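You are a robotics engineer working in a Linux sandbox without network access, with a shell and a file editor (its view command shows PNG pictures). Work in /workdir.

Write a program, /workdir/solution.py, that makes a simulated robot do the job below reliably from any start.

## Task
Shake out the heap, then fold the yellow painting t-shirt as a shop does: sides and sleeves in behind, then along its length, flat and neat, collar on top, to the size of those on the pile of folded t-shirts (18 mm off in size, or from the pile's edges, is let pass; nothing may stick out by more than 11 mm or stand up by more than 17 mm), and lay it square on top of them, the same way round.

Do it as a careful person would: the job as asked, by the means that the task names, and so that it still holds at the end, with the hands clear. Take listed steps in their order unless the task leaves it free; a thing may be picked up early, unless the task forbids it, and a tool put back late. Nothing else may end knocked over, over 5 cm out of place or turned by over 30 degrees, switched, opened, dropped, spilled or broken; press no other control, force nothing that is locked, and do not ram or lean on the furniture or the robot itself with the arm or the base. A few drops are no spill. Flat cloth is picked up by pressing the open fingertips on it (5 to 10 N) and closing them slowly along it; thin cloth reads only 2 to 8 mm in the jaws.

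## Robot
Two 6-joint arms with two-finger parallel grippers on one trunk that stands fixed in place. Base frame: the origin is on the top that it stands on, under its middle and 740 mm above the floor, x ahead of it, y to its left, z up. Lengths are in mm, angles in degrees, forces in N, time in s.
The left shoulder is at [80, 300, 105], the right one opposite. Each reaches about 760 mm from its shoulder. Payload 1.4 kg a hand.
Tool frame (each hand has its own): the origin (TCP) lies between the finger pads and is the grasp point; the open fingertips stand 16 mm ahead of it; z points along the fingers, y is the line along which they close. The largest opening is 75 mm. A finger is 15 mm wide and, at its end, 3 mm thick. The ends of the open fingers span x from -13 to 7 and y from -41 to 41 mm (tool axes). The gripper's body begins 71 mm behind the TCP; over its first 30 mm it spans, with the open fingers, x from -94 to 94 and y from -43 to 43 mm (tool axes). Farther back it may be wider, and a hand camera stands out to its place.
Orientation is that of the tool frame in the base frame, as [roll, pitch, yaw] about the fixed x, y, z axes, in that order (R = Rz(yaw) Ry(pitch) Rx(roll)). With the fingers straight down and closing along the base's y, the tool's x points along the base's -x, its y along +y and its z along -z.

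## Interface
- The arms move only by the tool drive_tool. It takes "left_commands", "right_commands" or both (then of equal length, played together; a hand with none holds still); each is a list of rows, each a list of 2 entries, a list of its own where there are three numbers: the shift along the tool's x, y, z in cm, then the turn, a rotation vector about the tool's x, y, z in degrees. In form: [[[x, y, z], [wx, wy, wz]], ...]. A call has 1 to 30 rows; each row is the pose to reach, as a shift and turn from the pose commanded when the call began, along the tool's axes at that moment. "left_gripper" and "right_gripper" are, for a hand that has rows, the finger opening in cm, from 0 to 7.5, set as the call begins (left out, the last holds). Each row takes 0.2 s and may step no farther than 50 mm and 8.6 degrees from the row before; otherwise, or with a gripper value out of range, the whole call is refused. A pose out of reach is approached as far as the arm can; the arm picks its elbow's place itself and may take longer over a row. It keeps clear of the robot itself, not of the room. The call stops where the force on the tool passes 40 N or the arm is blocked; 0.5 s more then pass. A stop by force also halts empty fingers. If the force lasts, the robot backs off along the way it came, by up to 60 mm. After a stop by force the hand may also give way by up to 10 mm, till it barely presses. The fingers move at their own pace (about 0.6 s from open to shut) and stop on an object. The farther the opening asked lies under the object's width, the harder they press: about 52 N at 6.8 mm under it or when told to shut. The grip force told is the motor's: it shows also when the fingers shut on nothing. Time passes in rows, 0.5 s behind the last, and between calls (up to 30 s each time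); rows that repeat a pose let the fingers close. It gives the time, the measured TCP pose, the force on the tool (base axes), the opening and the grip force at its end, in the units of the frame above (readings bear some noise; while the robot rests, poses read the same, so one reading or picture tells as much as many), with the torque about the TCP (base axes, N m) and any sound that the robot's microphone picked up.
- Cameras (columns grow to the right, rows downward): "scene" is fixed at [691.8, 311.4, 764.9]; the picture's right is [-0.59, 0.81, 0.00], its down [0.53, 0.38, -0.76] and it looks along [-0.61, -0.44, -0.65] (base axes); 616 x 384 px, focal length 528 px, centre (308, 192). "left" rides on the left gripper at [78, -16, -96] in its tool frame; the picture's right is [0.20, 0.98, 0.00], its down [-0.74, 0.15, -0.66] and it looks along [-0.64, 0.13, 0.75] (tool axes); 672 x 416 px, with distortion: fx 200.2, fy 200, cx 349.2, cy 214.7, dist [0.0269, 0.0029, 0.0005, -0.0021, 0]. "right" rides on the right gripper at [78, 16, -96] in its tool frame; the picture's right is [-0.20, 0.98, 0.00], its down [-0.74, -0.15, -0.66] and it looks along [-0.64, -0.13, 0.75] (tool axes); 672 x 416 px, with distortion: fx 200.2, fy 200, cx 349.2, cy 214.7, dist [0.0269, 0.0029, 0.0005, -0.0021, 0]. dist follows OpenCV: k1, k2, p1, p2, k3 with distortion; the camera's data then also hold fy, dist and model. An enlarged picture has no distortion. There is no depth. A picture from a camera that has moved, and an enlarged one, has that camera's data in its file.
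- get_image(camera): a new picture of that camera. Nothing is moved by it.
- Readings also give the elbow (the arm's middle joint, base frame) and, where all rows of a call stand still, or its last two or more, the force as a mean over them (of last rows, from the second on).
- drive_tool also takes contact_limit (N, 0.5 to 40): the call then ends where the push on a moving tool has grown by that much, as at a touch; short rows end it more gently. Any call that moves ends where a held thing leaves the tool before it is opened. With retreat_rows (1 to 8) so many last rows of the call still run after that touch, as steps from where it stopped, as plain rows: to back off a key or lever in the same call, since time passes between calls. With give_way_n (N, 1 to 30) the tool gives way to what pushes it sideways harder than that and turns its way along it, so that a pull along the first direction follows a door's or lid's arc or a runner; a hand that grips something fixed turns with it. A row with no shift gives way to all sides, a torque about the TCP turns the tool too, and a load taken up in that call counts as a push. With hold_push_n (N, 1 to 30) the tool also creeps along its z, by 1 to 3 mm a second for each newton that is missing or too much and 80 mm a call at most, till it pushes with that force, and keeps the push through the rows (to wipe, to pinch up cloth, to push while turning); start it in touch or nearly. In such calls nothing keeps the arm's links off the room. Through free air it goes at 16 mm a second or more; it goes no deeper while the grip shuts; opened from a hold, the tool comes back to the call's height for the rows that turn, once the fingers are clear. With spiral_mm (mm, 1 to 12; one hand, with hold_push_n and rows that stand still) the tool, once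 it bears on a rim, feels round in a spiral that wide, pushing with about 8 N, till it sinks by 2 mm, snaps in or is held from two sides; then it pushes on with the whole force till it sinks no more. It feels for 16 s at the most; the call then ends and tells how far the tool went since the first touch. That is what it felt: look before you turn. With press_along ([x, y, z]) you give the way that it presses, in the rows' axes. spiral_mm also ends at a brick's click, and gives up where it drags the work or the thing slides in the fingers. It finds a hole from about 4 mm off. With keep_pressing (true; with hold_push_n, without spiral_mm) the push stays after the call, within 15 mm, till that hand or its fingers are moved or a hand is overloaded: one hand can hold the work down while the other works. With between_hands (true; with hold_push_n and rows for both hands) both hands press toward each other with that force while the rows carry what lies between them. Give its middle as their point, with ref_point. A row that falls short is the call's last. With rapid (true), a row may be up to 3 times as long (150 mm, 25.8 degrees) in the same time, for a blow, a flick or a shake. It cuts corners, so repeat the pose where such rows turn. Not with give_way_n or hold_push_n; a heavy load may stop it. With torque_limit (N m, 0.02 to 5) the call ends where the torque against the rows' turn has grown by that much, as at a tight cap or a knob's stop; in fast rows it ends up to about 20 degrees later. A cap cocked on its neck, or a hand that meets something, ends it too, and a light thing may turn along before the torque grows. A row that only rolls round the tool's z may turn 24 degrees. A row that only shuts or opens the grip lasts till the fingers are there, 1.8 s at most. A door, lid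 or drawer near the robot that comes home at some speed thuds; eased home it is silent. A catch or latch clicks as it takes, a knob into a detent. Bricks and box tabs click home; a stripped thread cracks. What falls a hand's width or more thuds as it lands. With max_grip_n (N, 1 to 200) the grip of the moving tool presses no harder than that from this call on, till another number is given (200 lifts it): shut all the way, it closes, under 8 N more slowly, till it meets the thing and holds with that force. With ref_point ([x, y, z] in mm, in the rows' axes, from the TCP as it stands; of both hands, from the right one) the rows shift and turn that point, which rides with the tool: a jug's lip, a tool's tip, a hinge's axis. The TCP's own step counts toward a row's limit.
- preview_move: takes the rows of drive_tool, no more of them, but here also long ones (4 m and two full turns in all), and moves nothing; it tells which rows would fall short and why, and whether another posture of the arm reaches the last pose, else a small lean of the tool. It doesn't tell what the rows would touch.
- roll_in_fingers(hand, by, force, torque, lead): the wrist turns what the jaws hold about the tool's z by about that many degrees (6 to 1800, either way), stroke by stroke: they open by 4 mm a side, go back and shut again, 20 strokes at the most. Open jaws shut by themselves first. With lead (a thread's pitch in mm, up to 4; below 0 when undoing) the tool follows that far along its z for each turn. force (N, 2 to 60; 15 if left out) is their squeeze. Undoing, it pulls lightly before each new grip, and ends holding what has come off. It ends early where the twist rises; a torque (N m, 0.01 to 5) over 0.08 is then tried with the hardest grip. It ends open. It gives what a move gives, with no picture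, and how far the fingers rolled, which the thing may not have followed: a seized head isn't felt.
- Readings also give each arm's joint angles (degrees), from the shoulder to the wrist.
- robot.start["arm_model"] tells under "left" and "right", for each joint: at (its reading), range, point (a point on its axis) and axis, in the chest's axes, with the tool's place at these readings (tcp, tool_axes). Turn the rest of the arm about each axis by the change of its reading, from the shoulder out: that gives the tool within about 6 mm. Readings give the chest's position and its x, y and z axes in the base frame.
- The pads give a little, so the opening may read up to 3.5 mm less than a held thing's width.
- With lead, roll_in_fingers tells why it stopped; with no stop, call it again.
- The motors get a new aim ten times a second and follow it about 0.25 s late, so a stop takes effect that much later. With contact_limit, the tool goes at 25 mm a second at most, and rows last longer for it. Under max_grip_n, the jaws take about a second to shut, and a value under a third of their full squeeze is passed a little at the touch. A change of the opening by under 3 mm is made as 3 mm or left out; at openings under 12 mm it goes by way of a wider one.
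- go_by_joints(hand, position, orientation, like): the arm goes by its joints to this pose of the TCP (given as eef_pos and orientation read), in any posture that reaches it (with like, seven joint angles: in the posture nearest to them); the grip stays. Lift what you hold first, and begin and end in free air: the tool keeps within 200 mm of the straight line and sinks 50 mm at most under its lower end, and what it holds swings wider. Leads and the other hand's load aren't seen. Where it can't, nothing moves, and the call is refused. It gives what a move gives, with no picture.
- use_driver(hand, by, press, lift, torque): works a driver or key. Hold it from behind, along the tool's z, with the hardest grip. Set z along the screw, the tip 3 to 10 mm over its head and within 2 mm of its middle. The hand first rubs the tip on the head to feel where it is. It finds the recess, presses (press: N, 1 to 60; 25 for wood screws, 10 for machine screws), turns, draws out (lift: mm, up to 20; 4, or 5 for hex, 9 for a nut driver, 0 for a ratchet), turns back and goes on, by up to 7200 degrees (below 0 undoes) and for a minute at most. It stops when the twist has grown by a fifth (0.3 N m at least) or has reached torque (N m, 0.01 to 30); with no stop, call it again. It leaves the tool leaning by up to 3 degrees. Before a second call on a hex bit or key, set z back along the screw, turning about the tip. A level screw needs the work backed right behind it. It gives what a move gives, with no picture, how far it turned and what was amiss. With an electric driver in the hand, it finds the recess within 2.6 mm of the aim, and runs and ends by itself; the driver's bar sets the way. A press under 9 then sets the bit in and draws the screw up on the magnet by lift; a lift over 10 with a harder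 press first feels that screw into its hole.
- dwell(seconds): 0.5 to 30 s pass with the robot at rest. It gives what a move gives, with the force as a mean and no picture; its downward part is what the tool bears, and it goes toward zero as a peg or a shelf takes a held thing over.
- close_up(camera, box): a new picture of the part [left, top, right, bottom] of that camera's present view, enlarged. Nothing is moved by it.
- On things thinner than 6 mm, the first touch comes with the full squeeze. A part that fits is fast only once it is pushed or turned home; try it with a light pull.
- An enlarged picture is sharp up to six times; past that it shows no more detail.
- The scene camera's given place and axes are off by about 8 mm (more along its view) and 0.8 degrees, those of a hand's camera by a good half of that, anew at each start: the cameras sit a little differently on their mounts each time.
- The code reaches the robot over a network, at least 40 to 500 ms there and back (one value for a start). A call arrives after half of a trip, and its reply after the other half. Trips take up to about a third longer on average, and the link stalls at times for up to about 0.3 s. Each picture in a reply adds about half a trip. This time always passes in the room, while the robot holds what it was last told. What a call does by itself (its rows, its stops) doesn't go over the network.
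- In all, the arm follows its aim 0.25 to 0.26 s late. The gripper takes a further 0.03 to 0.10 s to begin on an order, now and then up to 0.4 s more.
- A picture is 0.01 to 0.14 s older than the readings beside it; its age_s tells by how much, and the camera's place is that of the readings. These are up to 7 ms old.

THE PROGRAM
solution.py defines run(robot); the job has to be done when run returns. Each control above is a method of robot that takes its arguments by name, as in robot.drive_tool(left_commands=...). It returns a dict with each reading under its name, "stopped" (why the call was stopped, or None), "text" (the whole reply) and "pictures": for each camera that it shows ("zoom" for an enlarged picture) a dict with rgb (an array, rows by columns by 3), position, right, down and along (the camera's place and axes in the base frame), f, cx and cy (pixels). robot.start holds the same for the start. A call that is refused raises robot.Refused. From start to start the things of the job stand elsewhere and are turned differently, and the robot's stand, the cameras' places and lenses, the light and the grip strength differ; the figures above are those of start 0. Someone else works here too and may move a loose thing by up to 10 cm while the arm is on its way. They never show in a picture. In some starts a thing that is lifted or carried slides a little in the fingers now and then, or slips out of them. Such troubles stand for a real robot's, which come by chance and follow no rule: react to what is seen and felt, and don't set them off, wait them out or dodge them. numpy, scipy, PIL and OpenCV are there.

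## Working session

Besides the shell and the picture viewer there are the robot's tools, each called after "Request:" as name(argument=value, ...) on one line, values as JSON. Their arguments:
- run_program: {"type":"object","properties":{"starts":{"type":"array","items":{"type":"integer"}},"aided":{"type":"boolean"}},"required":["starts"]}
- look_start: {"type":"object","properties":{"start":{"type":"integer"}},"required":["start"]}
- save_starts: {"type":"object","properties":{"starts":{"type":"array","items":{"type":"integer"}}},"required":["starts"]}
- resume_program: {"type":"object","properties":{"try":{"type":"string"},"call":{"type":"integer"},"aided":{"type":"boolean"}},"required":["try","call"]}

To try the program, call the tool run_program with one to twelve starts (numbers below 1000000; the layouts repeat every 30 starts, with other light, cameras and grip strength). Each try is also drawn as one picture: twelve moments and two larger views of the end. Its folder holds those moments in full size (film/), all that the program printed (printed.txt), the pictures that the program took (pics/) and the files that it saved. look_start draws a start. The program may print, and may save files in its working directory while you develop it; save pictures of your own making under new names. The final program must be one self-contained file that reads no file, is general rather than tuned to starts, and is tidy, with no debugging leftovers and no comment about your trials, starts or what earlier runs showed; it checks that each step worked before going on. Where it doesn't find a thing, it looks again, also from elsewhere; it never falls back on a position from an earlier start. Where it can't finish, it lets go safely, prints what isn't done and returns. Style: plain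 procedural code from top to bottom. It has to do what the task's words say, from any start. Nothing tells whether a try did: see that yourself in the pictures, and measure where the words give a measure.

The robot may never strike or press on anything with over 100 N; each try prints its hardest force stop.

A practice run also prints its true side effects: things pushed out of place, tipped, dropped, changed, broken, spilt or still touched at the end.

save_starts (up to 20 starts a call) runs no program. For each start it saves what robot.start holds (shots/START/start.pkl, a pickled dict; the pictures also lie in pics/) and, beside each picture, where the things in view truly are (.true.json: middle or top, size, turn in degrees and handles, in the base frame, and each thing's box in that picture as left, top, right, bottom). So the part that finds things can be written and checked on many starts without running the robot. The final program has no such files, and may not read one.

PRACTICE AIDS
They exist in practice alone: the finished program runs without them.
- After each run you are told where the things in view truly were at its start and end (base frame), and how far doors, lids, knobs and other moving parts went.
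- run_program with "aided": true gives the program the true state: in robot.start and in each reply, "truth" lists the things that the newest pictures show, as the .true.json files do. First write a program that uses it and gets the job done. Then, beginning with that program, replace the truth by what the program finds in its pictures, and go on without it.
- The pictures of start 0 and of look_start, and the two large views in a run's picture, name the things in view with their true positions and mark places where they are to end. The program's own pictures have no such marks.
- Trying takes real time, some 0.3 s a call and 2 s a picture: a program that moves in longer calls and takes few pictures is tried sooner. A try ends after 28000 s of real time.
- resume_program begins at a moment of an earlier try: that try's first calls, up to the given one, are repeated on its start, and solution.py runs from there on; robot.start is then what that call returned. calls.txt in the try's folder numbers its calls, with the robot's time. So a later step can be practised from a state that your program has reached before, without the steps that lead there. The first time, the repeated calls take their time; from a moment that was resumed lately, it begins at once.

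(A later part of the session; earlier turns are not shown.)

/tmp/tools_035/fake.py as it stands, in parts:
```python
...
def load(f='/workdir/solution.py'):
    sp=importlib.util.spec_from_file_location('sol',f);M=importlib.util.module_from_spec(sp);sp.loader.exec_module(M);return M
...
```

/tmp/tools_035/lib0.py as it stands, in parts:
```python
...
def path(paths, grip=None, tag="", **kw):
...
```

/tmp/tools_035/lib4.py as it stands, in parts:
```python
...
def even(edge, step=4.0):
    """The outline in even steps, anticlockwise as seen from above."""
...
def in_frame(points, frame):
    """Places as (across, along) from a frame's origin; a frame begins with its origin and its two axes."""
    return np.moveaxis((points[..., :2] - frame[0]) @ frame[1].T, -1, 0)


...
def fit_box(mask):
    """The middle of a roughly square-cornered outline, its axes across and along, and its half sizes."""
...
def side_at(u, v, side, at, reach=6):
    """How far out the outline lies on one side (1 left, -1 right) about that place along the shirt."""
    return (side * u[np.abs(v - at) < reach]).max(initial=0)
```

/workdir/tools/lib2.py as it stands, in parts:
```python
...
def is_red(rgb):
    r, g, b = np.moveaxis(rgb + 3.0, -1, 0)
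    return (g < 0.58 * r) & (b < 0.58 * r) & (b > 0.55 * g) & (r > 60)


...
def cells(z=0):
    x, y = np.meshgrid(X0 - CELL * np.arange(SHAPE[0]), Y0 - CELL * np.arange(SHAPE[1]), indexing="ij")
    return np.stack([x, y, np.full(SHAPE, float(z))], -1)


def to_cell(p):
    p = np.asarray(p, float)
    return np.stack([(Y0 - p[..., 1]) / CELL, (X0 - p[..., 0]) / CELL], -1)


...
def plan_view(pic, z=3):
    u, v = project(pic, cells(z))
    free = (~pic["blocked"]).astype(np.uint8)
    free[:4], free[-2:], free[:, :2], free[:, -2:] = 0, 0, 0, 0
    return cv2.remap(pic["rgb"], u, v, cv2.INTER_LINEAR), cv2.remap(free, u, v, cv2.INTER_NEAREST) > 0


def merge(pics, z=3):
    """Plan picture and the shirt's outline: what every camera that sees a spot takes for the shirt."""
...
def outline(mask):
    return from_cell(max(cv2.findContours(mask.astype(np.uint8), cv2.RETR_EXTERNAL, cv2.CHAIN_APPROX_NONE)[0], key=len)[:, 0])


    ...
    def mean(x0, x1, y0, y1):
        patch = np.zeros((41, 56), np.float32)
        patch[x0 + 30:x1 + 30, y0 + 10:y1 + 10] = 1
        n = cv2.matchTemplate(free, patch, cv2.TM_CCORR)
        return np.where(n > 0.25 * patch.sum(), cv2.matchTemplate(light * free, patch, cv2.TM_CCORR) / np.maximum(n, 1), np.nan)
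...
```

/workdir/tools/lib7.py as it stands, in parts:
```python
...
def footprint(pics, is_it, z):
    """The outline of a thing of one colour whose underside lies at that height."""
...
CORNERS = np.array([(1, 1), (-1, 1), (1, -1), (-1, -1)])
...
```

```bash
cd /workdir; cat tools/lib4.py; cat > /tmp/prof.py <<'E'
import sys,glob,cv2,numpy as np,pickle
sys.path.insert(0,'/workdir/tools');import fake
M=fake.load();A=[];B=[]
for f in sorted(glob.glob('/workdir/runs/%s_*/*_st_sides.pkl'%sys.argv[1])):
    zs,bx,z,pics=pickle.load(open(f,'rb'))
    rgb,mask=M.merge(pics,13);box=M.fit_box(mask)
    u,v=M.in_frame(M.even(M.outline(mask),2),box);v=v+box[2][1]
    w=[M.side_at(u,v,1,at)+M.side_at(u,v,-1,at) for at in range(15,440,35)]
    print(f[14:30],np.int32(w),int(2*box[2][1]));A.append(w)
print(np.median(A,0).round())
for f in sorted(glob.glob('/workdir/runs/%s_*/*_st_length.pkl'%sys.argv[1])):
    zs,bx,z,pics=pickle.load(open(f,'rb'))
    rgb,mask=M.merge(pics,15);box=M.fit_box(mask)
    u,v=M.in_frame(M.even(M.outline(mask),2),box)
    w=[M.side_at(u,v,1,at)+M.side_at(u,v,-1,at) for at in range(-100,101,25)]
    print(f[14:30],np.int32(w),int(2*box[2][1]));B.append(w)
print(np.median(B,0).round())
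B=[]
for f in sorted(glob.glob('/workdir/runs/%s_*/*_patted.pkl'%sys.argv[1])):
    pics,t,pile,reach=pickle.load(open(f,'rb'))
    mask=M.footprint(pics,M.is_yellow,47)
    u,v=M.in_frame(M.even(M.outline(mask),2),pile)
    w=[M.side_at(u,v,1,at)+M.side_at(u,v,-1,at) for at in range(-100,101,25)]
    l=[M.side_at(v,u,1,at)+M.side_at(v,u,-1,at) for at in range(-80,81,20)]
    print(f[14:30],np.int32(w),np.int32(l));B.append(w+l)
print(np.median(B,0).round())
E
python3 /tmp/prof.py 037
```

```text
# ---------------------------------------------------------------- reading the shirt's outline

def even(edge, step=4.0):
    """The outline in even steps, anticlockwise as seen from above."""
    if np.sum(edge[:, 0] * np.roll(edge[:, 1], -1) - edge[:, 1] * np.roll(edge[:, 0], -1)) < 0:
        edge = edge[::-1]
    edge = gaussian_filter1d(edge, 1.5, axis=0, mode="wrap")
    loop = np.vstack([edge, edge[:1]])
    s = np.r_[0, np.cumsum(np.linalg.norm(np.diff(loop, axis=0), axis=1))]
    at = np.arange(0, s[-1] - step / 2, step)
    return np.c_[np.interp(at, s, loop[:, 0]), np.interp(at, s, loop[:, 1])]


def corner_indices(edge, span=9, least=32):
    before, after = edge - np.roll(edge, span, 0), np.roll(edge, -span, 0) - edge
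    bend = (heading(after.T) - heading(before.T) + 180) % 360 - 180
    return np.flatnonzero((bend > least) & (bend >= maximum_filter1d(bend, 13, mode="wrap")))


def mask_points(mask):
    return from_cell(np.argwhere(mask)[:, ::-1])


def area(mask):
    return mask.sum() * CELL ** 2


def in_frame(points, frame):
    """Places as (across, along) from a frame's origin; a frame begins with its origin and its two axes."""
    return np.moveaxis((points[..., :2] - frame[0]) @ frame[1].T, -1, 0)


def axes_along(angle):
    return np.array([way(angle + 90), way(angle)])


def paint_area(rgb, mask):
    """How much of the blue and green paint on the shirt's front is in view, in square millimetres."""
    inner = cv2.erode(mask.astype(np.uint8), disc(8)) > 0
    r, g, b = np.moveaxis(rgb + 3.0, -1, 0)
    return np.sum(inner & (g / r > np.median((g / r)[mask]) + 0.16)) * CELL ** 2


def shirt_frame(mask, a, b):
    """The middle of the hem, the axes across and along the body, and the body's half width."""
    edge, origin = even(outline(mask)), (a + b) / 2
    axes = np.array([way(heading(a - b)), way(heading(b - a) + 90)])
    for _ in range(3):
        u, v = axes @ (edge - origin).T
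        sides = [(s * u > 60) & (v > 45) & (v < 230) for s in (1, -1)]
        if min(side.sum() for side in sides) < 15:
            return None
        lines = np.array([np.polyfit(v[side], u[side], 1) for side in sides])
        slope, offset = lines.mean(0)
        origin = origin + offset * axes[0] + np.median(v[(np.abs(u - offset) < 80) & (v < 120)]) * axes[1]
        axes = axes_along(heading(axes[1] + slope * axes[0]))
    return origin, axes, np.polyval(lines[0] - lines[1], 140) / 2


def fit_box(mask):
    """The middle of a roughly square-cornered outline, its axes across and along, and its half sizes."""
    edge = even(outline(mask), 2)
    centre, _, angle = cv2.minAreaRect(edge.astype(np.float32))
    centre, angle = np.array(centre), (angle + 45) % 90 - 45
    for _ in range(3):
        axes = axes_along(angle)
        u, v = in_frame(edge, (centre, axes))
        between_ends = np.abs(v) < 0.35 * np.ptp(v)
        (slope, left), (other_slope, right) = (np.polyfit(v[k], u[k], 1) for k in (between_ends & (s * u > 0.25 * np.ptp(u)) for s in (1, -1)))
        near, far = np.percentile(v[np.abs(u) < 0.35 * np.ptp(u)], [10, 85])
        centre = centre + np.array([left + right, near + far]) / 2 @ axes
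        angle += np.degrees(slope + other_slope) / 2
    return centre, axes_along(angle), np.array([left - right, far - near]) / 2 + CELL / 2


def side_at(u, v, side, at, reach=6):
    """How far out the outline lies on one side (1 left, -1 right) about that place along the shirt."""
    return (side * u[np.abs(v - at) < reach]).max(initial=0)
037_start180/12_ [169 178 185 190 195 200 201 197 194 194 196 194 187] 460
037_start181/14_ [192 192 201 208 212 213 210 206 204 201 194 188 176] 445
037_start182/13_ [179 181 188 195 200 206 208 206 204 204 201 194 194] 467
037_start184/15_ [163 179 182 189 197 202 205 205 202 198 193 188 180] 457
037_start185/14_ [179 180 182 187 187 186 187 189 193 196 202 200 197] 465
037_start185/27_ [176 180 186 192 195 196 191 190 192 198 198 204 149] 441
037_start187/16_ [179 177 188 195 201 204 206 203 197 195 193 190 166] 445
037_start189/14_ [187 197 205 207 207 207 204 202 200 200 200 198 190] 459
037_start189/30_ [181 189 194 200 199 200 200 199 196 197 197 198 198] 461
037_start191/16_ [180 185 186 183 184 186 188 187 186 186 190 189 182] 449
037_start194/12_ [166 173 178 190 196 201 206 206 203 201 197 194 192] 462
037_start198/12_ [178 187 193 200 204 206 206 203 199 196 193 190 186] 462
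037_start198/30_ [173 180 186 196 198 196 200 202 198 196 193 192 183] 451
037_start200/14_ [172 174 178 185 190 192 192 191 190 186 190 190 195] 469
037_start202/15_ [177 188 197 202 204 204 201 202 200 196 195 192 181] 445
[178. 180. 186. 196. 198. 202. 202. 202. 199. 197. 196. 193. 187.]
037_start180/14_ [176 179 184 188 192 195 197 199 204] 236
037_start181/16_ [178 181 197 205 211 216 216 220 216] 228
037_start182/15_ [181 182 187 189 192 194 199 205 210] 239
037_start184/17_ [171 180 184 187 192 197 202 206 207] 228
037_start185/16_ [180 186 194 197 199 190 160 166 154] 230
037_start185/29_ [198 197 189 193 195 196 198 199 188] 236
037_start187/18_ [179 182 179 185 186 188 195 196 200] 238
037_start189/16_ [182 187 192 199 202 206 213 215 219] 234
037_start189/32_ [186 186 193 192 195 203 205 210 211] 228
037_start191/18_ [177 193 190 193 196 201 202 200 198] 238
037_start194/14_ [191 191 187 192 196 198 202 206 207] 242
037_start198/14_ [182 188 189 191 199 205 208 210 210] 229
037_start198/32_ [186 186 189 193 199 200 202 204 202] 233
037_start200/16_ [191 197 197 198 200 201 192 169 174] 233
037_start202/17_ [179 174 182 190 198 205 210 223 221] 235
[182. 187. 190. 193. 197. 200. 202. 205. 208.]
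037_start180/17_ [193 199 200 200 203 207 208 211 209] [235 242 246 245 236 238 245 252 244]
037_start181/18_ [192 206 214 216 221 227 232 232 226] [225 225 216 214 215 225 240 237 231]
037_start182/18_ [193 198 200 204 205 206 214 215 217] [232 241 242 235 233 233 234 235 232]
037_start182/20_ [193 200 200 201 202 206 213 216 217] [233 240 242 235 233 232 233 235 232]
037_start184/20_ [186 190 193 194 197 199 207 210 208] [220 224 225 218 212 206 216 221 218]
037_start184/22_ [187 191 193 195 198 200 208 211 208] [219 224 225 219 212 205 218 220 217]
037_start185/31_ [189 209 216 212 214 216 218 216 200] [195 201 205 207 200 221 239 238 235]
037_start187/20_ [175 189 192 196 196 198 199 206 203] [202 215 221 210 220 224 236 241 235]
037_start187/22_ [176 190 192 196 196 198 199 207 205] [202 213 220 212 219 223 236 241 235]
037_start189/18_ [182 197 203 203 207 211 221 223 211] [205 212 208 212 217 221 233 234 227]
037_start189/20_ [180 197 202 202 207 210 219 222 214] [205 212 209 212 216 223 233 234 227]
037_start189/35_ [189 196 198 201 205 214 217 218 217] [221 228 228 216 225 233 241 238 233]
037_start191/21_ [181 204 201 196 203 215 217 211 201] [225 236 232 229 221 220 241 241 234]
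037_start191/23_ [182 204 201 195 204 216 218 212 202] [224 235 230 228 221 220 241 240 233]
037_start194/17_ [212 212 213 212 211 211 212 213 207] [240 245 241 241 243 245 249 245 239]
037_start198/18_ [186 192 194 197 202 207 212 215 216] [222 230 237 230 229 232 235 238 233]
037_start198/20_ [188 194 195 197 201 207 212 215 216] [221 230 237 230 229 232 233 237 234]
037_start198/36_ [186 196 197 197 197 198 199 200 198] [220 227 227 216 214 213 233 237 234]
037_start200/18_ [196 201 204 206 206 204 205 207 191] [212 219 228 221 215 220 228 236 238]
037_start200/20_ [197 202 206 208 208 207 206 209 194] [213 198 226 215 212 218 230 235 236]
[188. 198. 200. 201. 204. 207. 213. 213. 209. 221. 226. 228. 219. 220.
 223. 235. 238. 234.]
```

```bash
cd /workdir; cat > /tmp/rs.py <<'E'
import sys,glob,cv2,numpy as np,pickle
sys.path.insert(0,'/workdir/tools');import fake
M=fake.load()
o=[]
for f in sorted(glob.glob('runs/03[2-7]_start*/01_pile.pkl')):
    pics,t,box=pickle.load(open(f,'rb'))
    u,v=M.in_frame(M.cells(),box);k=(np.abs(u)<box[2][0]-8)&(np.abs(v)<box[2][1]-8)
    s=''
    for p in pics:
        rgb,free=M.plan_view(p,35);r,g,b=np.moveaxis(rgb+3.,-1,0)
        kk=k&free
        s+=' g/r %.2f b/r %.2f b/g %.2f r %3.0f-%3.0f miss %.3f|'%(np.percentile((g/r)[kk],97),np.percentile((b/r)[kk],97),np.percentile((b/g)[kk],3),np.percentile(r[kk],3),np.percentile(r[kk],97),1-M.is_red(rgb.astype(float))[kk].mean())
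    o.append((s[5:9],f[5:17]+s))
for a in sorted(o)[-14:]: print(a[1])
E
python3 /tmp/rs.py; cat tools/lib1.py
```

```text
032_start61/ g/r 0.50 b/r 0.42 b/g 0.80 r 139-202 miss 0.002| g/r 0.51 b/r 0.44 b/g 0.82 r 163-216 miss 0.008|
033_start124 g/r 0.50 b/r 0.41 b/g 0.77 r 157-218 miss 0.020| g/r 0.54 b/r 0.45 b/g 0.78 r 152-205 miss 0.028|
033_start127 g/r 0.50 b/r 0.43 b/g 0.82 r 148-206 miss 0.002| g/r 0.51 b/r 0.44 b/g 0.83 r 170-222 miss 0.002|
033_start134 g/r 0.50 b/r 0.41 b/g 0.80 r 123-176 miss 0.005| g/r 0.50 b/r 0.42 b/g 0.81 r 142-187 miss 0.004|
033_start144 g/r 0.50 b/r 0.42 b/g 0.79 r 138-191 miss 0.002| g/r 0.50 b/r 0.42 b/g 0.80 r 153-191 miss 0.002|
037_start187 g/r 0.50 b/r 0.43 b/g 0.83 r 186-253 miss 0.005| g/r 0.50 b/r 0.43 b/g 0.83 r 184-235 miss 0.009|
034_start158 g/r 0.51 b/r 0.44 b/g 0.83 r 146-202 miss 0.007| g/r 0.50 b/r 0.43 b/g 0.83 r 144-191 miss 0.007|
032_start63/ g/r 0.52 b/r 0.44 b/g 0.81 r 131-192 miss 0.003| g/r 0.53 b/r 0.45 b/g 0.82 r 143-187 miss 0.004|
032_start64/ g/r 0.52 b/r 0.46 b/g 0.84 r 178-245 miss 0.017| g/r 0.52 b/r 0.46 b/g 0.84 r 196-256 miss 0.018|
033_start129 g/r 0.53 b/r 0.46 b/g 0.83 r 135-190 miss 0.002| g/r 0.53 b/r 0.46 b/g 0.83 r 149-190 miss 0.003|
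036_start172 g/r 0.75 b/r 0.71 b/g 0.79 r 131-192 miss 0.039| g/r 0.74 b/r 0.69 b/g 0.80 r 151-203 miss 0.036|
034_start172 g/r 0.76 b/r 0.71 b/g 0.79 r 131-193 miss 0.038| g/r 0.58 b/r 0.51 b/g 0.80 r 151-203 miss 0.030|
032_start112 g/r 0.80 b/r 0.75 b/g 0.77 r 145-230 miss 0.043| g/r 0.74 b/r 0.68 b/g 0.78 r 187-249 miss 0.037|
032_start106 g/r 0.81 b/r 0.78 b/g 0.80 r 130-192 miss 0.047| g/r 0.74 b/r 0.70 b/g 0.80 r 129-172 miss 0.038|
import numpy as np
import cv2
from scipy.ndimage import gaussian_filter1d, maximum_filter1d
from scipy.spatial.transform import Rotation as Rot

HANDS = ("left", "right")
JOINTS = [0, 1, 3, 4, 5, 6]
TIP = 16
PILE_TOP = 41
TIME_LIMIT = 3000
S = {}


def time_used():
    if S["last"]["clock"] > 660: return 1  #dev
    return S["last"]["clock"] / TIME_LIMIT


def unit(v):
    return np.asarray(v, float) / max(np.linalg.norm(v), 1e-9)


def heading(v):
    return np.degrees(np.arctan2(v[1], v[0]))


def way(angle):
    return np.array([np.cos(np.radians(angle)), np.sin(np.radians(angle))])


def turn(axis, angle):
    k = np.array([[0, -axis[2], axis[1]], [axis[2], 0, -axis[0]], [-axis[1], axis[0], 0]])
    return np.eye(3) + np.sin(angle) * k + (1 - np.cos(angle)) * k @ k


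def rotvec(R):
    return Rot.from_matrix(R).as_rotvec()


def fk(h, q):
    m = S["arm"][h]
    R, t, axes, points = np.eye(3), np.zeros(3), [], []
    for k in range(6):
        axes.append(R @ m["axis"][k])
        points.append(R @ m["point"][k] + t)
        Q = turn(m["axis"][k], np.radians(q[k] - m["at"][k]))
        t = t + R @ (m["point"][k] - Q @ m["point"][k])
        R = R @ Q
    return R @ m["tcp"] + t, R @ m["tool"], np.array(axes), np.array(points)


def link_angles(m, p, R):
    """Closed-form angles of the six links for tool poses (any leading shape), and how far the arm is stretched."""
    wrist = p + R @ m["wrist"] - m["point"][0] * [1, 1, 0]
    az = np.arctan2(wrist[..., 1], wrist[..., 0])
    out = np.stack([np.cos(az), np.sin(az), 0 * az], -1)
    side = np.cross([0, 0, 1], out)
    hinge = np.cross(R[..., 2], side)
    hinge = hinge / np.maximum(np.linalg.norm(hinge, axis=-1, keepdims=True), 1e-9)
    link = np.cross(side, hinge)
    fore, upper, short = m["lengths"]
    r = np.sum((wrist - short * link) * out, -1) - m["shoulder"]
    z = (wrist - short * link)[..., 2] - m["point"][1][2]
    d = np.hypot(r, z)
    a2 = np.arctan2(r, z) - np.arccos(np.clip((upper ** 2 + d * d - fore ** 2) / (2 * upper * d), -1, 1))
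    a3 = np.arccos(np.clip((d * d - upper ** 2 - fore ** 2) / (2 * upper * fore), -1, 1))
    a4 = np.pi / 2 - np.arctan2(link[..., 2], np.sum(link * out, -1)) - a2 - a3
    a5 = np.arcsin(np.sum(R[..., 2] * side, -1))
    a6 = np.arctan2(np.sum(hinge * R[..., 1], -1), -np.sum(hinge * R[..., 0], -1))
    return np.degrees(np.stack([az, a2, a3, a4, a5, a6], -1)), d / (upper + fore)


def ik(h, p, R):
    """Joint angles for tool poses, and their least margin to the joints' limits in degrees."""
    m = S["arm"][h]
    angles, stretch = link_angles(m, p, R)
    q = m["at"] + m["sign"] * ((angles - m["angles"] + 180) % 360 - 180)
    margin = np.minimum(q - m["range"][:, 0], m["range"][:, 1] - q).min(-1)
    return q, np.minimum(margin, (0.999 - stretch) * 400)


def base_az(h, p):
    return heading(p[:2] - S["arm"][h]["point"][0][:2])


def base_distance(h, p):
    return np.linalg.norm(p[:2] - S["arm"][h]["point"][0][:2])


def ori(yaw, tilt=0, roll=0):
    """Fingers down, leaning by tilt toward yaw; with no roll the jaws close across that direction."""
    return Rot.from_euler("ZYZ", [yaw, 180 - tilt, roll], degrees=True).as_matrix()


def within_reach(h, p, R, margin=5):
    """The orientation nearest to R, leaned outward from the shoulder, that the arm can take at p."""
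    az = np.radians(base_az(h, p))
    leans = Rot.from_rotvec(np.radians(np.arange(0, 131))[:, None] * [np.sin(az), -np.cos(az), 0]).as_matrix() @ R
    margins = ik(h, p, leans)[1]
    return leans[np.argmax(margins >= min(margin, margins.max()))]


def pose(h):
    r = S["last"]
    return np.array(r[h + "_eef_pos"], float), Rot.from_euler("xyz", r[h + "_orientation"], degrees=True).as_matrix()


def joints(h):
    return np.array(S["last"][h + "_joint angles"], float)[JOINTS]


def drive(paths, grip=None, **options):
    """Plays the lists of poses, hand -> poses; tells whether they ran to their end."""
    tag = options.pop("tag", "")  #dev
    n = max(len(v) for v in paths.values())
    paths = {h: list(v) + [v[-1]] * (n - len(v)) for h, v in paths.items()}
    for first in range(0, n, 30):
        args = {}
        for h, poses in paths.items():
            p0, R0 = S["cmd"][h]
            args[h + "_commands"] = [[(R0.T @ (p - p0) / 10).tolist(), np.degrees(rotvec(R0.T @ R)).tolist()] for p, R in poses[first:first + 30]]
            if grip is not None:
                args[h + "_gripper"] = grip / 10
        S["last"] = S["robot"].drive_tool(**args, **options)
        for h, poses in paths.items():
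            S["cmd"][h] = poses[first:first + 30][-1]
        show(tag)  #dev
        cut_short = S["last"]["stopped"] or "out of reach" in S["last"]["text"]
        if cut_short:
            settle(paths)
            return False
    return True


def settle(hands):
    for h in hands:
        S["cmd"][h] = pose(h)


def follow(curves, step=40, swing=7.5, hold=0, samples=40, **options):
    """Moves the hands together along curves s -> pose, in the fewest rows that keep to step and swing."""
    grid = np.linspace(0, 1, samples + 1)
    dense = {h: [c(s) for s in grid] for h, c in curves.items()}
    cost = np.full(samples, 1e-6)
    for poses in dense.values():
        p, R = np.array([a[0] for a in poses]), Rot.from_matrix([a[1] for a in poses])
        cost = np.maximum.reduce([cost, np.linalg.norm(np.diff(p, axis=0), axis=1) / step, np.degrees((R[:-1].inv() * R[1:]).magnitude()) / swing])
    total = np.r_[0, np.cumsum(cost)]
    n = int(np.ceil(total[-1]))
    at = np.interp(np.minimum(np.arange(1, n + 1 + hold), n) * total[-1] / n, total, np.arange(samples + 1))
    first = np.minimum(at.astype(int), samples - 1)
    return drive({h: [between(d[i], d[i + 1], a - i) for i, a in zip(first, at)] for h, d in dense.items()}, **options)


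def between(a, b, s):
    return a[0] + s * (b[0] - a[0]), a[1] @ Rot.from_rotvec(s * rotvec(a[1].T @ b[1])).as_matrix()


def aim(h, p, R):
    """The pose to command so that the fingertips are truly at p, turned as near to R as the arm allows."""
    q = ik(h, p - TIP * R[:, 2], within_reach(h, p - TIP * R[:, 2], R))[0]
    error, p = tool_error(h, q), p - tool_shift(h, q)
    p = p - TIP * (error @ within_reach(h, p - TIP * R[:, 2], error.T @ R))[:, 2]
    return p, within_reach(h, p, error.T @ R)


def fingertips(h):
    p, R = pose(h)
    return p + tool_shift(h, joints(h)) + TIP * (tool_error(h, joints(h)) @ R)[:, 2]


def hull_spheres(h, q):
    p, R, _, points = fk(h, q)
    hand = np.array([[0, 0, 0, 22], [0, 0, -45, 35], [50, 0, -90, 46], [0, 0, -95, 46], [-50, 0, -90, 46], [-44, 0, -150, 48], [85, 0, -100, 35]], float)
    links = [np.r_[a + s * (b - a), 48] for a, b in ((points[1], points[2]), (points[2], points[3])) for s in (0.25, 0.5, 0.75, 1)]
    return np.vstack([np.c_[p + hand[:, :3] @ R.T, hand[:, 3]], links, np.r_[p + R @ S["arm"][h]["wrist"], 50], np.r_[points[4], 43]])


def clearance(q):
    a, b = (hull_spheres(h, q[h]) for h in HANDS)
    return (np.linalg.norm(a[:, None, :3] - b[:, :3], axis=2) - a[:, None, 3] - b[:, 3]).min()


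def move(*stations, **options):
    """Straight pieces through stations, each a dict hand -> (place of the fingertips, orientation)."""
    def curve(h):
        poses = [S["cmd"][h]] + [aim(h, *station[h]) for station in stations]

        def at(s):
            i = min(int(s * len(stations)), len(stations) - 1)
            p, R = between(poses[i], poses[i + 1], s * len(stations) - i)
            return p, within_reach(h, p, R, 3) if s > 0 else R
        return at
    return follow({h: curve(h) for h in stations[0]}, samples=8 * len(stations), **options)


def step_through(*stations, **options):
    """Like move, but with a row of its own for each station, so that close stations are taken slowly."""
    paths = {h: [S["cmd"][h]] for h in stations[0]}
    for station in stations:
        goals = {h: aim(h, *goal) for h, goal in station.items()}
        n = int(1 + max(max(np.linalg.norm(p - paths[h][-1][0]) / 48, np.linalg.norm(rotvec(R.T @ paths[h][-1][1])) / 0.145)
                        for h, (p, R) in goals.items()))
        for h, goal in goals.items():
            paths[h] += [between(paths[h][-1], goal, (k + 1) / n) for k in range(n)]
    return drive({h: path[1:] for h, path in paths.items()}, **options)


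def joint_line(h, q1):
    start, q0 = S["cmd"][h], joints(h)
    p0, R0 = fk(h, q0)[:2]
    dp, w = start[0] - p0, rotvec(R0.T @ start[1])

    def curve(s):
        p, R = fk(h, q0 + s * (np.asarray(q1) - q0))[:2]
        return p + (1 - s) * dp, R @ Rot.from_rotvec((1 - s) * w).as_matrix()
    return curve


def resync(hands):
    """In free air a hand rests near its command; a wide gap means that the command was lost track of."""
    settle([h for h in hands if np.linalg.norm(S["cmd"][h][0] - pose(h)[0]) > 7 or np.linalg.norm(rotvec(S["cmd"][h][1].T @ pose(h)[1])) > 0.035])


def make_up_for_drift(hands):
    """The soft joints leave a hand some millimetres beside its command; the commands that follow allow for that."""
    for h in hands:
        S["cmd"][h] = (S["cmd"][h][0] + [0.7, 0.7, 0] * (pose(h)[0] - S["cmd"][h][0]), S["cmd"][h][1])


def swing_to(goals, step=70, swing=16, **options):
    resync(goals)
    curves = {h: joint_line(h, ik(h, *aim(h, *g))[0] if len(g) == 2 else g) for h, g in goals.items()}
    return follow(curves, step=step, swing=swing, rapid=True, **options)


def still(hands, n=1, **options):
    return drive({h: [S["cmd"][h]] * n for h in hands}, **options)


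def begin(robot):
    S.update(robot=robot, last=robot.start, arm={}, held={}, misses=0, polished=0, mount_errors={h: [] for h in HANDS})
    dev_begin(robot)  #dev
    chest = np.array([0, 0, round(robot.start["chest position"][2])])
    for h in HANDS:
        m = robot.start["arm_model"][h]
        axis = np.array(m["axis"], float)[JOINTS]
        S["arm"][h] = dict(at=np.array(m["at"], float)[JOINTS], range=np.array(m["range"], float)[JOINTS],
                           axis=axis / np.linalg.norm(axis, axis=1)[:, None], point=np.array(m["point"], float)[JOINTS] + chest,
                           tcp=np.array(m["tcp"], float) + chest, tool=Rot.from_matrix(np.array(m["tool_axes"]).T).as_matrix())
        m = S["arm"][h]
        point, axis = m["point"], m["axis"]
        wrist = point[5] + axis[5] * ((point[4] - point[5]) @ axis[5])
        m["wrist"] = m["tool"].T @ (wrist - m["tcp"])
        m["shoulder"] = np.linalg.norm((point[1] - point[0])[:2])
        m["lengths"] = np.linalg.norm([point[3] - point[2], point[2] - point[1], wrist - point[3]], axis=1)
        m["angles"] = link_angles(m, m["tcp"], m["tool"])[0]
        m["levers"] = levers(h, m["at"])
        m["sign"] = np.sign([axis[0][2], 1, 1, 1, axis[4] @ np.cross(m["tool"][:, 2], axis[1]), axis[5] @ m["tool"][:, 2]])
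    S["cmd"] = {h: pose(h) for h in HANDS}
    S["offsets"] = {h: np.zeros(6) for h in HANDS}
```

```bash
cd /workdir; python3 - <<'E'
import sys,glob,cv2,numpy as np,pickle
sys.path.insert(0,'/workdir/tools');import fake
M=fake.load();rows=[]
for f in ['runs/036_start172/01_pile.pkl','runs/032_start106/01_pile.pkl','runs/037_start202/01_pile.pkl']:
    pics,t,box=pickle.load(open(f,'rb'));r=[]
    for p in pics:
        rgb,free=M.plan_view(p,35)
        cv2.polylines(rgb,[np.int32(M.to_cell(box[0]+(M.CORNERS[[0,1,3,2]]*box[2])@box[1]))],True,(0,0,255),1)
        r.append(cv2.getRectSubPix(rgb[...,::-1].copy(),(220,200),tuple(map(float,M.to_cell(box[0])))))
    rows.append(np.vstack(r))
cv2.imwrite('view/a.png',cv2.resize(np.hstack(rows),None,fx=2,fy=2))
E
grep PILE runs/036_start172/log.txt runs/037_start202/log.txt; cat tools/lib3.py
```

```text
runs/036_start172/log.txt:PILE [333. 450.] -11.8 [187.2 242.2] true ([334.0, 450.0, 31.0], -21.0)
runs/036_start172/log.txt:PILE [335. 453.] -20.4 [199.2 228.2] true ([334.0, 450.0, 31.0], -21.0)
runs/037_start202/log.txt:PILE [336. 452.] -19.5 [199.  231.2] true ([334.0, 450.0, 31.0], -21.0)
runs/037_start202/log.txt:PILE [335. 453.] -20.0 [201.4 232. ] true ([334.0, 450.0, 31.0], -21.0)
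runs/037_start202/log.txt:PILE [335. 453.] -20.6 [199.2 229.6] true ([334.0, 450.0, 31.0], -21.0)


# ---------------------------------------------------------------- handling the cloth

def camera_clear(h, p, yaw):
    """The turn nearest to yaw at which the hand's camera stays off the arm's own shoulder."""
    az, r = base_az(h, p), base_distance(h, p)
    least = np.degrees(np.arccos(np.clip((r * r + 78 ** 2 - 106 ** 2) / (2 * 78 * r), -1, 1)))
    return az + np.copysign(np.clip(abs(yaw - az), least, 104), yaw - az)


def hand_yaw(h, p, jaw, later=0):
    """Of the two turns of the hand that close the jaws along jaw, the one that leaves the wrist most room."""
    az = base_az(h, p) - later / 2
    return az + (jaw - 90 - az + 90) % 180 - 90


def upright(h, p, yaw):
    return ori(camera_clear(h, p, yaw))


def jaws_along(h, p, jaw):
    return upright(h, p, hand_yaw(h, p, jaw))


def leaning(yaw, lean):
    """The hand turned by yaw, its fingers pointing down and, by as many degrees as lean is long, along lean."""
    return Rot.from_rotvec([lean[1], -lean[0], 0], degrees=True).as_matrix() @ ori(yaw)


def apart(places, yaws):
    """Both hands upright at their places, or leaning apart as far as the arms need to keep clear of each other."""
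    line = unit((places["left"] - places["right"])[:2])
    for lean in np.arange(0, 33, 4)[:, None] * line:
        station = {h: (places[h], leaning(camera_clear(h, places[h][:2] + 1.9 * s * lean, yaws[h]), -s * lean)) for h, s in zip(HANDS, (1, -1))}
        if clearance({h: ik(h, *aim(h, *station[h]))[0] for h in HANDS}) > 68:
            break
    return station


def easy_lean(h, p, yaw, lean):
    """As much of the lean as the arm can give at p without strain."""
    for share in (1, 0.8, 0.6, 0.4, 0.2):
        R = leaning(yaw, share * lean)
        q, margin = ik(h, p - TIP * R[:, 2], within_reach(h, p - TIP * R[:, 2], R))
        if margin > 4 and q[1] > -55 and abs(q[0]) < 95 and q[2] < 160:
            return R
    return ori(yaw)


def holds(h):
    return 0.9 < S["last"][h + "_opening"] < 30


def beside_pile(p):
    """How far a place lies outside the pile's outline."""
    return np.max(np.abs(in_frame(p, S["pile"])) - S["pile"][2])


def support(p):
    """The height of what lies under that place: the pile or the table."""
    return PILE_TOP * (beside_pile(p) < 15)


def press_on(targets, z, width):
    """Comes down from above and presses the open fingertips on the cloth; targets are hand -> (place, orientation)."""
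    def at(height):
        return {h: (np.r_[p, support(p) + z + height], R) for h, (p, R) in targets.items()}
    if not swing_to(at(75), grip=width, hold=1, tag="over"):
        return False
    make_up_for_drift(targets)
    step_through(at(32), at(12), at(5), at(-1), tag="press")
    return True


def pinch(targets, z=0, width=36):
    """Pinches the cloth and tells which hands hold it."""
    if not press_on(targets, z, width):
        return []
    still(targets, 1, grip=0, max_grip_n=45, tag="shut")
    return [h for h in targets if holds(h)]


def true_turn(h):
    return tool_error(h, joints(h)) @ S["cmd"][h][1]


def lift_off(hands):
    move({h: (fingertips(h) + [0, 0, 70], true_turn(h)) for h in hands}, step=45, tag="off")


def let_go(hands, width=36):
    still(hands, 1, grip=width, tag="open")
    lift_off(hands)


def stand_aside(h):
    q = np.array([-25., 0, 65, 70, 90, 0])
    if np.abs(joints(h) - q).max() > 5:
        swing_to({h: q}, grip=75, tag="aside")


def other(h):
    return HANDS[h == "left"]


def slide(h, p, shift):
    """Presses one hand on the cloth and slides it along."""
    R = jaws_along(h, p + shift, 0)
    if press_on({h: (p, R)}, 3, 24):
        z = support(p) + 2
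        move({h: (np.r_[p + shift, z], R)}, step=20, hold=1, tag="slide")
        step_through({h: (np.r_[p + shift, z + 15], R)}, {h: (np.r_[p + shift, z + 78], R)}, tag="off")


def shake(hands, stroke):
    def curve(h, p0, R0):
        def at(s):
            p = p0 + np.array(stroke) * np.sin(2 * np.pi * s) ** 2
            return p, within_reach(h, p, R0, 3)
        return at
    follow({h: curve(h, *S["cmd"][h]) for h in hands}, step=np.linalg.norm(stroke) / 1.95, swing=22, rapid=True, tag="shake")


def lag():
    """How far the taut cloth keeps the hands from going apart as told."""
    return sum(s * (S["cmd"][h][0] - pose(h)[0])[1] for h, s in zip(HANDS, (1, -1)))


def swivel_of(grips):
    return (90 - heading(grips["left"][0] - grips["right"][0]) + 180) % 360 - 180


def spread_out(grips, hem_chance, by="corners"):
    """Lifts the shirt by two places, draws it taut, shakes it and drags it out on the table; tells how it was laid.

    Held by the hem it is laid "in", toward the robot, else "out", away from it. Held by its top it is laid
    gently, so that the hem doesn't roll under."""
    swivel, turns, near = swivel_of(grips), hand_turns(grips), nearer_hand(grips)
    if abs(swivel) > 60:
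        swing_to({near: (np.r_[grips[near][0], 75], turns[near])}, grip=36, tag="first")
    got = pinch({h: (grips[h][0], turns[h]) for h in HANDS})
    half, y, lay = np.linalg.norm(grips["left"][0] - grips["right"][0]) / 2 - 10, -25, "out"
    first_yaws = {h: heading([turns[h][1, 1], -turns[h][0, 1]]) for h in HANDS}
    yaws = {h: np.clip(first_yaws[h] + swivel, *limits) for h, limits in zip(HANDS, ((-90, 45), (-45, 90)))}

    def nearest(z):
        return max(115, 301 - 1.2 * half, 60 + np.sqrt(max((140 + z / 6) ** 2 - (300 - abs(y) - half) ** 2, 0)))

    def pair(x, z):
        return apart({h: np.array([max(x, nearest(z)), y + s * half, z]) for h, s in zip(HANDS, (1, -1))}, yaws)

    def swivelling(share):
        middle = (1 - share) * (grips["left"][0] + grips["right"][0]) / 2 + share * np.array([340, y])
        return apart({h: np.r_[middle + s * half * way(90 - (1 - share) * swivel), 60 + 140 * share] for h, s in zip(HANDS, (1, -1))},
                     {h: first_yaws[h] + share * (yaws[h] - first_yaws[h]) for h in HANDS})

    def both():
        return all(holds(h) for h in HANDS)
    if got:
        move({h: (np.r_[grips[h][0], 60 + support(grips[h][0])], true_turn(h)) for h in HANDS}, step=45, tag="lift")
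    if not both() and S["misses"] < 2:
        S["misses"] += 1
        if got:
            move({h: (np.r_[grips[h][0], 14 + support(grips[h][0])], true_turn(h)) for h in HANDS}, step=45, tag="back")
        let_go(HANDS)
        return "missed"
    S["misses"] = min(S["misses"], 1) * 0.7
    if both():
        move(swivelling(0.3), swivelling(0.65), pair(340, 200), pair(380, 380), step=48, swing=8.2, tag="up")
    while both() and lag() < 12 and half < 250:
        half = min(half + (20 if hem_chance > 0.3 and half < 180 else 28), 265)
        move(pair(380, 380), hold=1, tag="stretch")
    if both():
        half -= max(lag() - 8, 0) / 2
        lay = "in" if half < 200 and hem_chance > (0.15 if 145 < half < 182 else 0.5) else "out"
        if lay == "in":
            y = np.clip(S["pile_edge"] - 270, -70, -15)
        else:
            y = max(min(0, min(S["pile_edge"] - 45, 105 if by == "side" else 999) - half), half - 360)
        log("half", round(half), lay, round(y))  #dev
        move(pair(380, 505 if lay == "in" or half < 140 else 440), step=48, swing=8.2, tag="high")
        shake(HANDS, (-110, 0, -20))
    if lay == "in":
        x = nearest(8)
        path = [(570, 490), (570, 330), (440, 150), (x + 130, 85), (x + 35, 50)]
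        ending = [(x + 52, 10), (x + 52, 8), (x + 25, 8), (x, 8)]
    else:
        drop = np.interp(half, [120, 160], [500, 375])
        x = max(nearest(drop), 220)
        gently = [(x, max(drop, 430))] + [(x + s * (500 - x), t * drop) for s, t in ((0, 1), (0.45, 0.72), (0.8, 0.36))]
        path = (gently if by == "top" else [(220, 420), (220, 330), (350, 150)]) + [(485, 22)]
        ending = [(502, 8)]
    if both():
        move(*[pair(*station) for station in path], step=48, swing=8.2, tag="lay")
    if both():
        half -= max(lag() - 6, 0) / 2
        step_through(*[pair(*station) for station in ending], tag="down")
    got = [h for h in HANDS if holds(h)]
    if len(got) == 1:
        hang_out(got[0])
        return "one"
    S["held"] = {h: fingertips(h)[:2] for h in got}
    let_go(HANDS)
    return lay if got else "dropped"


def hang_out(h):
    """Lifts the shirt by one place, shakes it and drags it out across the table."""
    side = 1 if h == "left" else -1
    stand_aside(other(h))

    def at(y, z, yaw):
        return {h: (np.array([320, y, z]), ori(-side * yaw))}
    move(at(-60, 300, 50), at(-60 - 130 * side, 510, 50), step=48, swing=8.2, tag="up")
    shake([h], (0, 110 * side, -20))
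    end = min(-60 + 220 * side, S["pile_edge"] - 70)
    move(at(-60 - 150 * side, 400, 50), at(-60 + 10 * side, 150, 40), at(end, 10, 20), step=48, swing=8.2, tag="lay")
    S["held"] = {h: np.array([320, end])}
    let_go([h])


def grip_at(mask, p, inset, across=True):
    """Where and how to pinch the shirt at the part of its outline nearest to p: (place, direction of the jaws)."""
    points, edge = mask_points(mask), outline(mask)
    p = edge[np.argmin(np.linalg.norm(edge - p, axis=1))]
    near = points[np.linalg.norm(points - p, axis=1) < 50]
    d = unit(near.mean(0) - p)
    narrow = len(near) * CELL ** 2 < 1500
    return p + (inset + 5 * narrow) * d, heading(d) + 90 * (narrow or not across)


def can_pinch(h, p, R):
    """The joint angles for a pinch at p, or None where the hand can't pinch there."""
    tcp, R = aim(h, np.r_[p, 0], R)
    q, margin = ik(h, tcp, R)
    return q if margin >= 3 and R[2, 2] < -0.81 and 100 < p[0] < 535 and base_distance(h, p) > 128 and abs(beside_pile(p)) > 28 else None


def nearer_hand(grips):
    return min(HANDS, key=lambda h: base_distance(h, grips[h][0]))


def hand_turns(grips):
    """How to turn the hands so that both reach their grips and keep clear of each other; None where they can't.

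    They lean apart where they need the room. Where the grips lie one behind the other, the nearer hand goes first."""
    swivel, near = swivel_of(grips), nearer_hand(grips)
    far, line = other(near), unit(grips["left"][0] - grips["right"][0])

    def tilted(h, jaw, lean):
        yaw = hand_yaw(h, grips[h][0], jaw, swivel)
        tilt = lean @ way(yaw)
        return ori(camera_clear(h, grips[h][0] - 1.7 * tilt * way(yaw), yaw), tilt)
    choices = [{h: tilted(h, grips[h][1], -s * lean * line) for h, s in zip(HANDS, (1, -1))} for lean in (0, 7, 15)]
    if abs(swivel) > 40:
        away = unit(way(base_az(near, grips[near][0])) + unit(grips[far][0] - grips[near][0]))
        choices.append({near: tilted(near, heading(away) + 90, 30 * away), far: choices[0][far]})
    shares = [(0.6, 0), (1, 0), (1, 0.5), (1, 0.75), (1, 0.9), (1, 1)] if abs(swivel) > 60 else [(s, s) for s in (0.5, 0.75, 0.9, 1)]
    for turns in choices:
        q = {h: can_pinch(h, grips[h][0], turns[h]) for h in HANDS}
        if abs(swivel) < 115 and all(v is not None for v in q.values()) and all(
                clearance({h: OVERVIEW[h] + s * (q[h] - OVERVIEW[h]) for h, s in zip((near, far), pair)}) > 62 for pair in shares[::-1]):
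            return turns
    return None


def two_grips(mask, left, right, shift=0):
    """Grips near two places of the outline that the hands can take together once the shirt has been shifted."""
    for inset in (20 + 7 * S["misses"], 37):
        for across in ((True, True), (True, False), (False, True), (False, False)):
            grips = {}
            for h, corner, a in zip(HANDS, (left, right), across):
                p, jaw = grip_at(mask, corner, inset, a)
                grips[h] = (p + shift, jaw if base_distance(h, p + shift) < 510 else base_az(h, p + shift) + 90)
            if hand_turns(grips):
                return grips
    return None


def seen_from_edge(mask, left, right):
    """The frame of the line between two corners, its second axis pointing into the shirt, and the outline in that frame."""
    middle, across = (left + right) / 2, unit(left - right)
    inward = way(heading(across) + 90)
    inward *= np.sign((mask_points(mask).mean(0) - middle) @ inward)
    return (middle, across, inward), in_frame(even(outline(mask), 2), (middle, np.array([across, inward])))


def like_hem(mask, a, b):
    """Tells whether the outline between two corners is straight, square at its ends and as wide as the hem."""
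    u, v = seen_from_edge(mask, a, b)[1]
    edge = np.array([v[np.abs(u - at) < 4].min(initial=999) for at in np.linspace(-140, 140, 9)])
    sides = np.array([[side_at(u, v, s, at, 4) for s in (1, -1)] for at in (30, 50, 70)])
    return max(np.ptp(edge), abs(edge.mean()), np.ptp(sides, axis=0).max()) < 16.5 and np.all(np.abs(sides.sum(1) - 335) < 31)


def hem_grips(mask, left, right):
    """Shallow grips across a straight edge between two corners, so that no flap is left to roll under."""
    (middle, across, inward), (u, v) = seen_from_edge(mask, left, right)
    sides = [(s * u > 110) & (s * u < 215) & (v > 15) & (v < 45) for s in (1, -1)]
    if not all(side.any() for side in sides):
        return None
    at = np.linspace(np.median(u[sides[0]]) - 20, np.median(u[sides[1]]) + 20, 9)
    edge = np.array([v[np.abs(u - a) < 4].min(initial=999) for a in at])
    if np.ptp(edge) > 28 or abs(edge.mean()) > 30 or not 255 < np.ptp(at) < 335:
        return None
    bite = 9 + 7 * S["misses"]
    grips = {h: (middle + at[k] * across + (edge[k] + bite) * inward, heading(inward)) for h, k in zip(HANDS, (0, -1))}
    return grips if hand_turns(grips) and all(base_distance(h, p) < 540 for h, (p, jaw) in grips.items()) else None
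```

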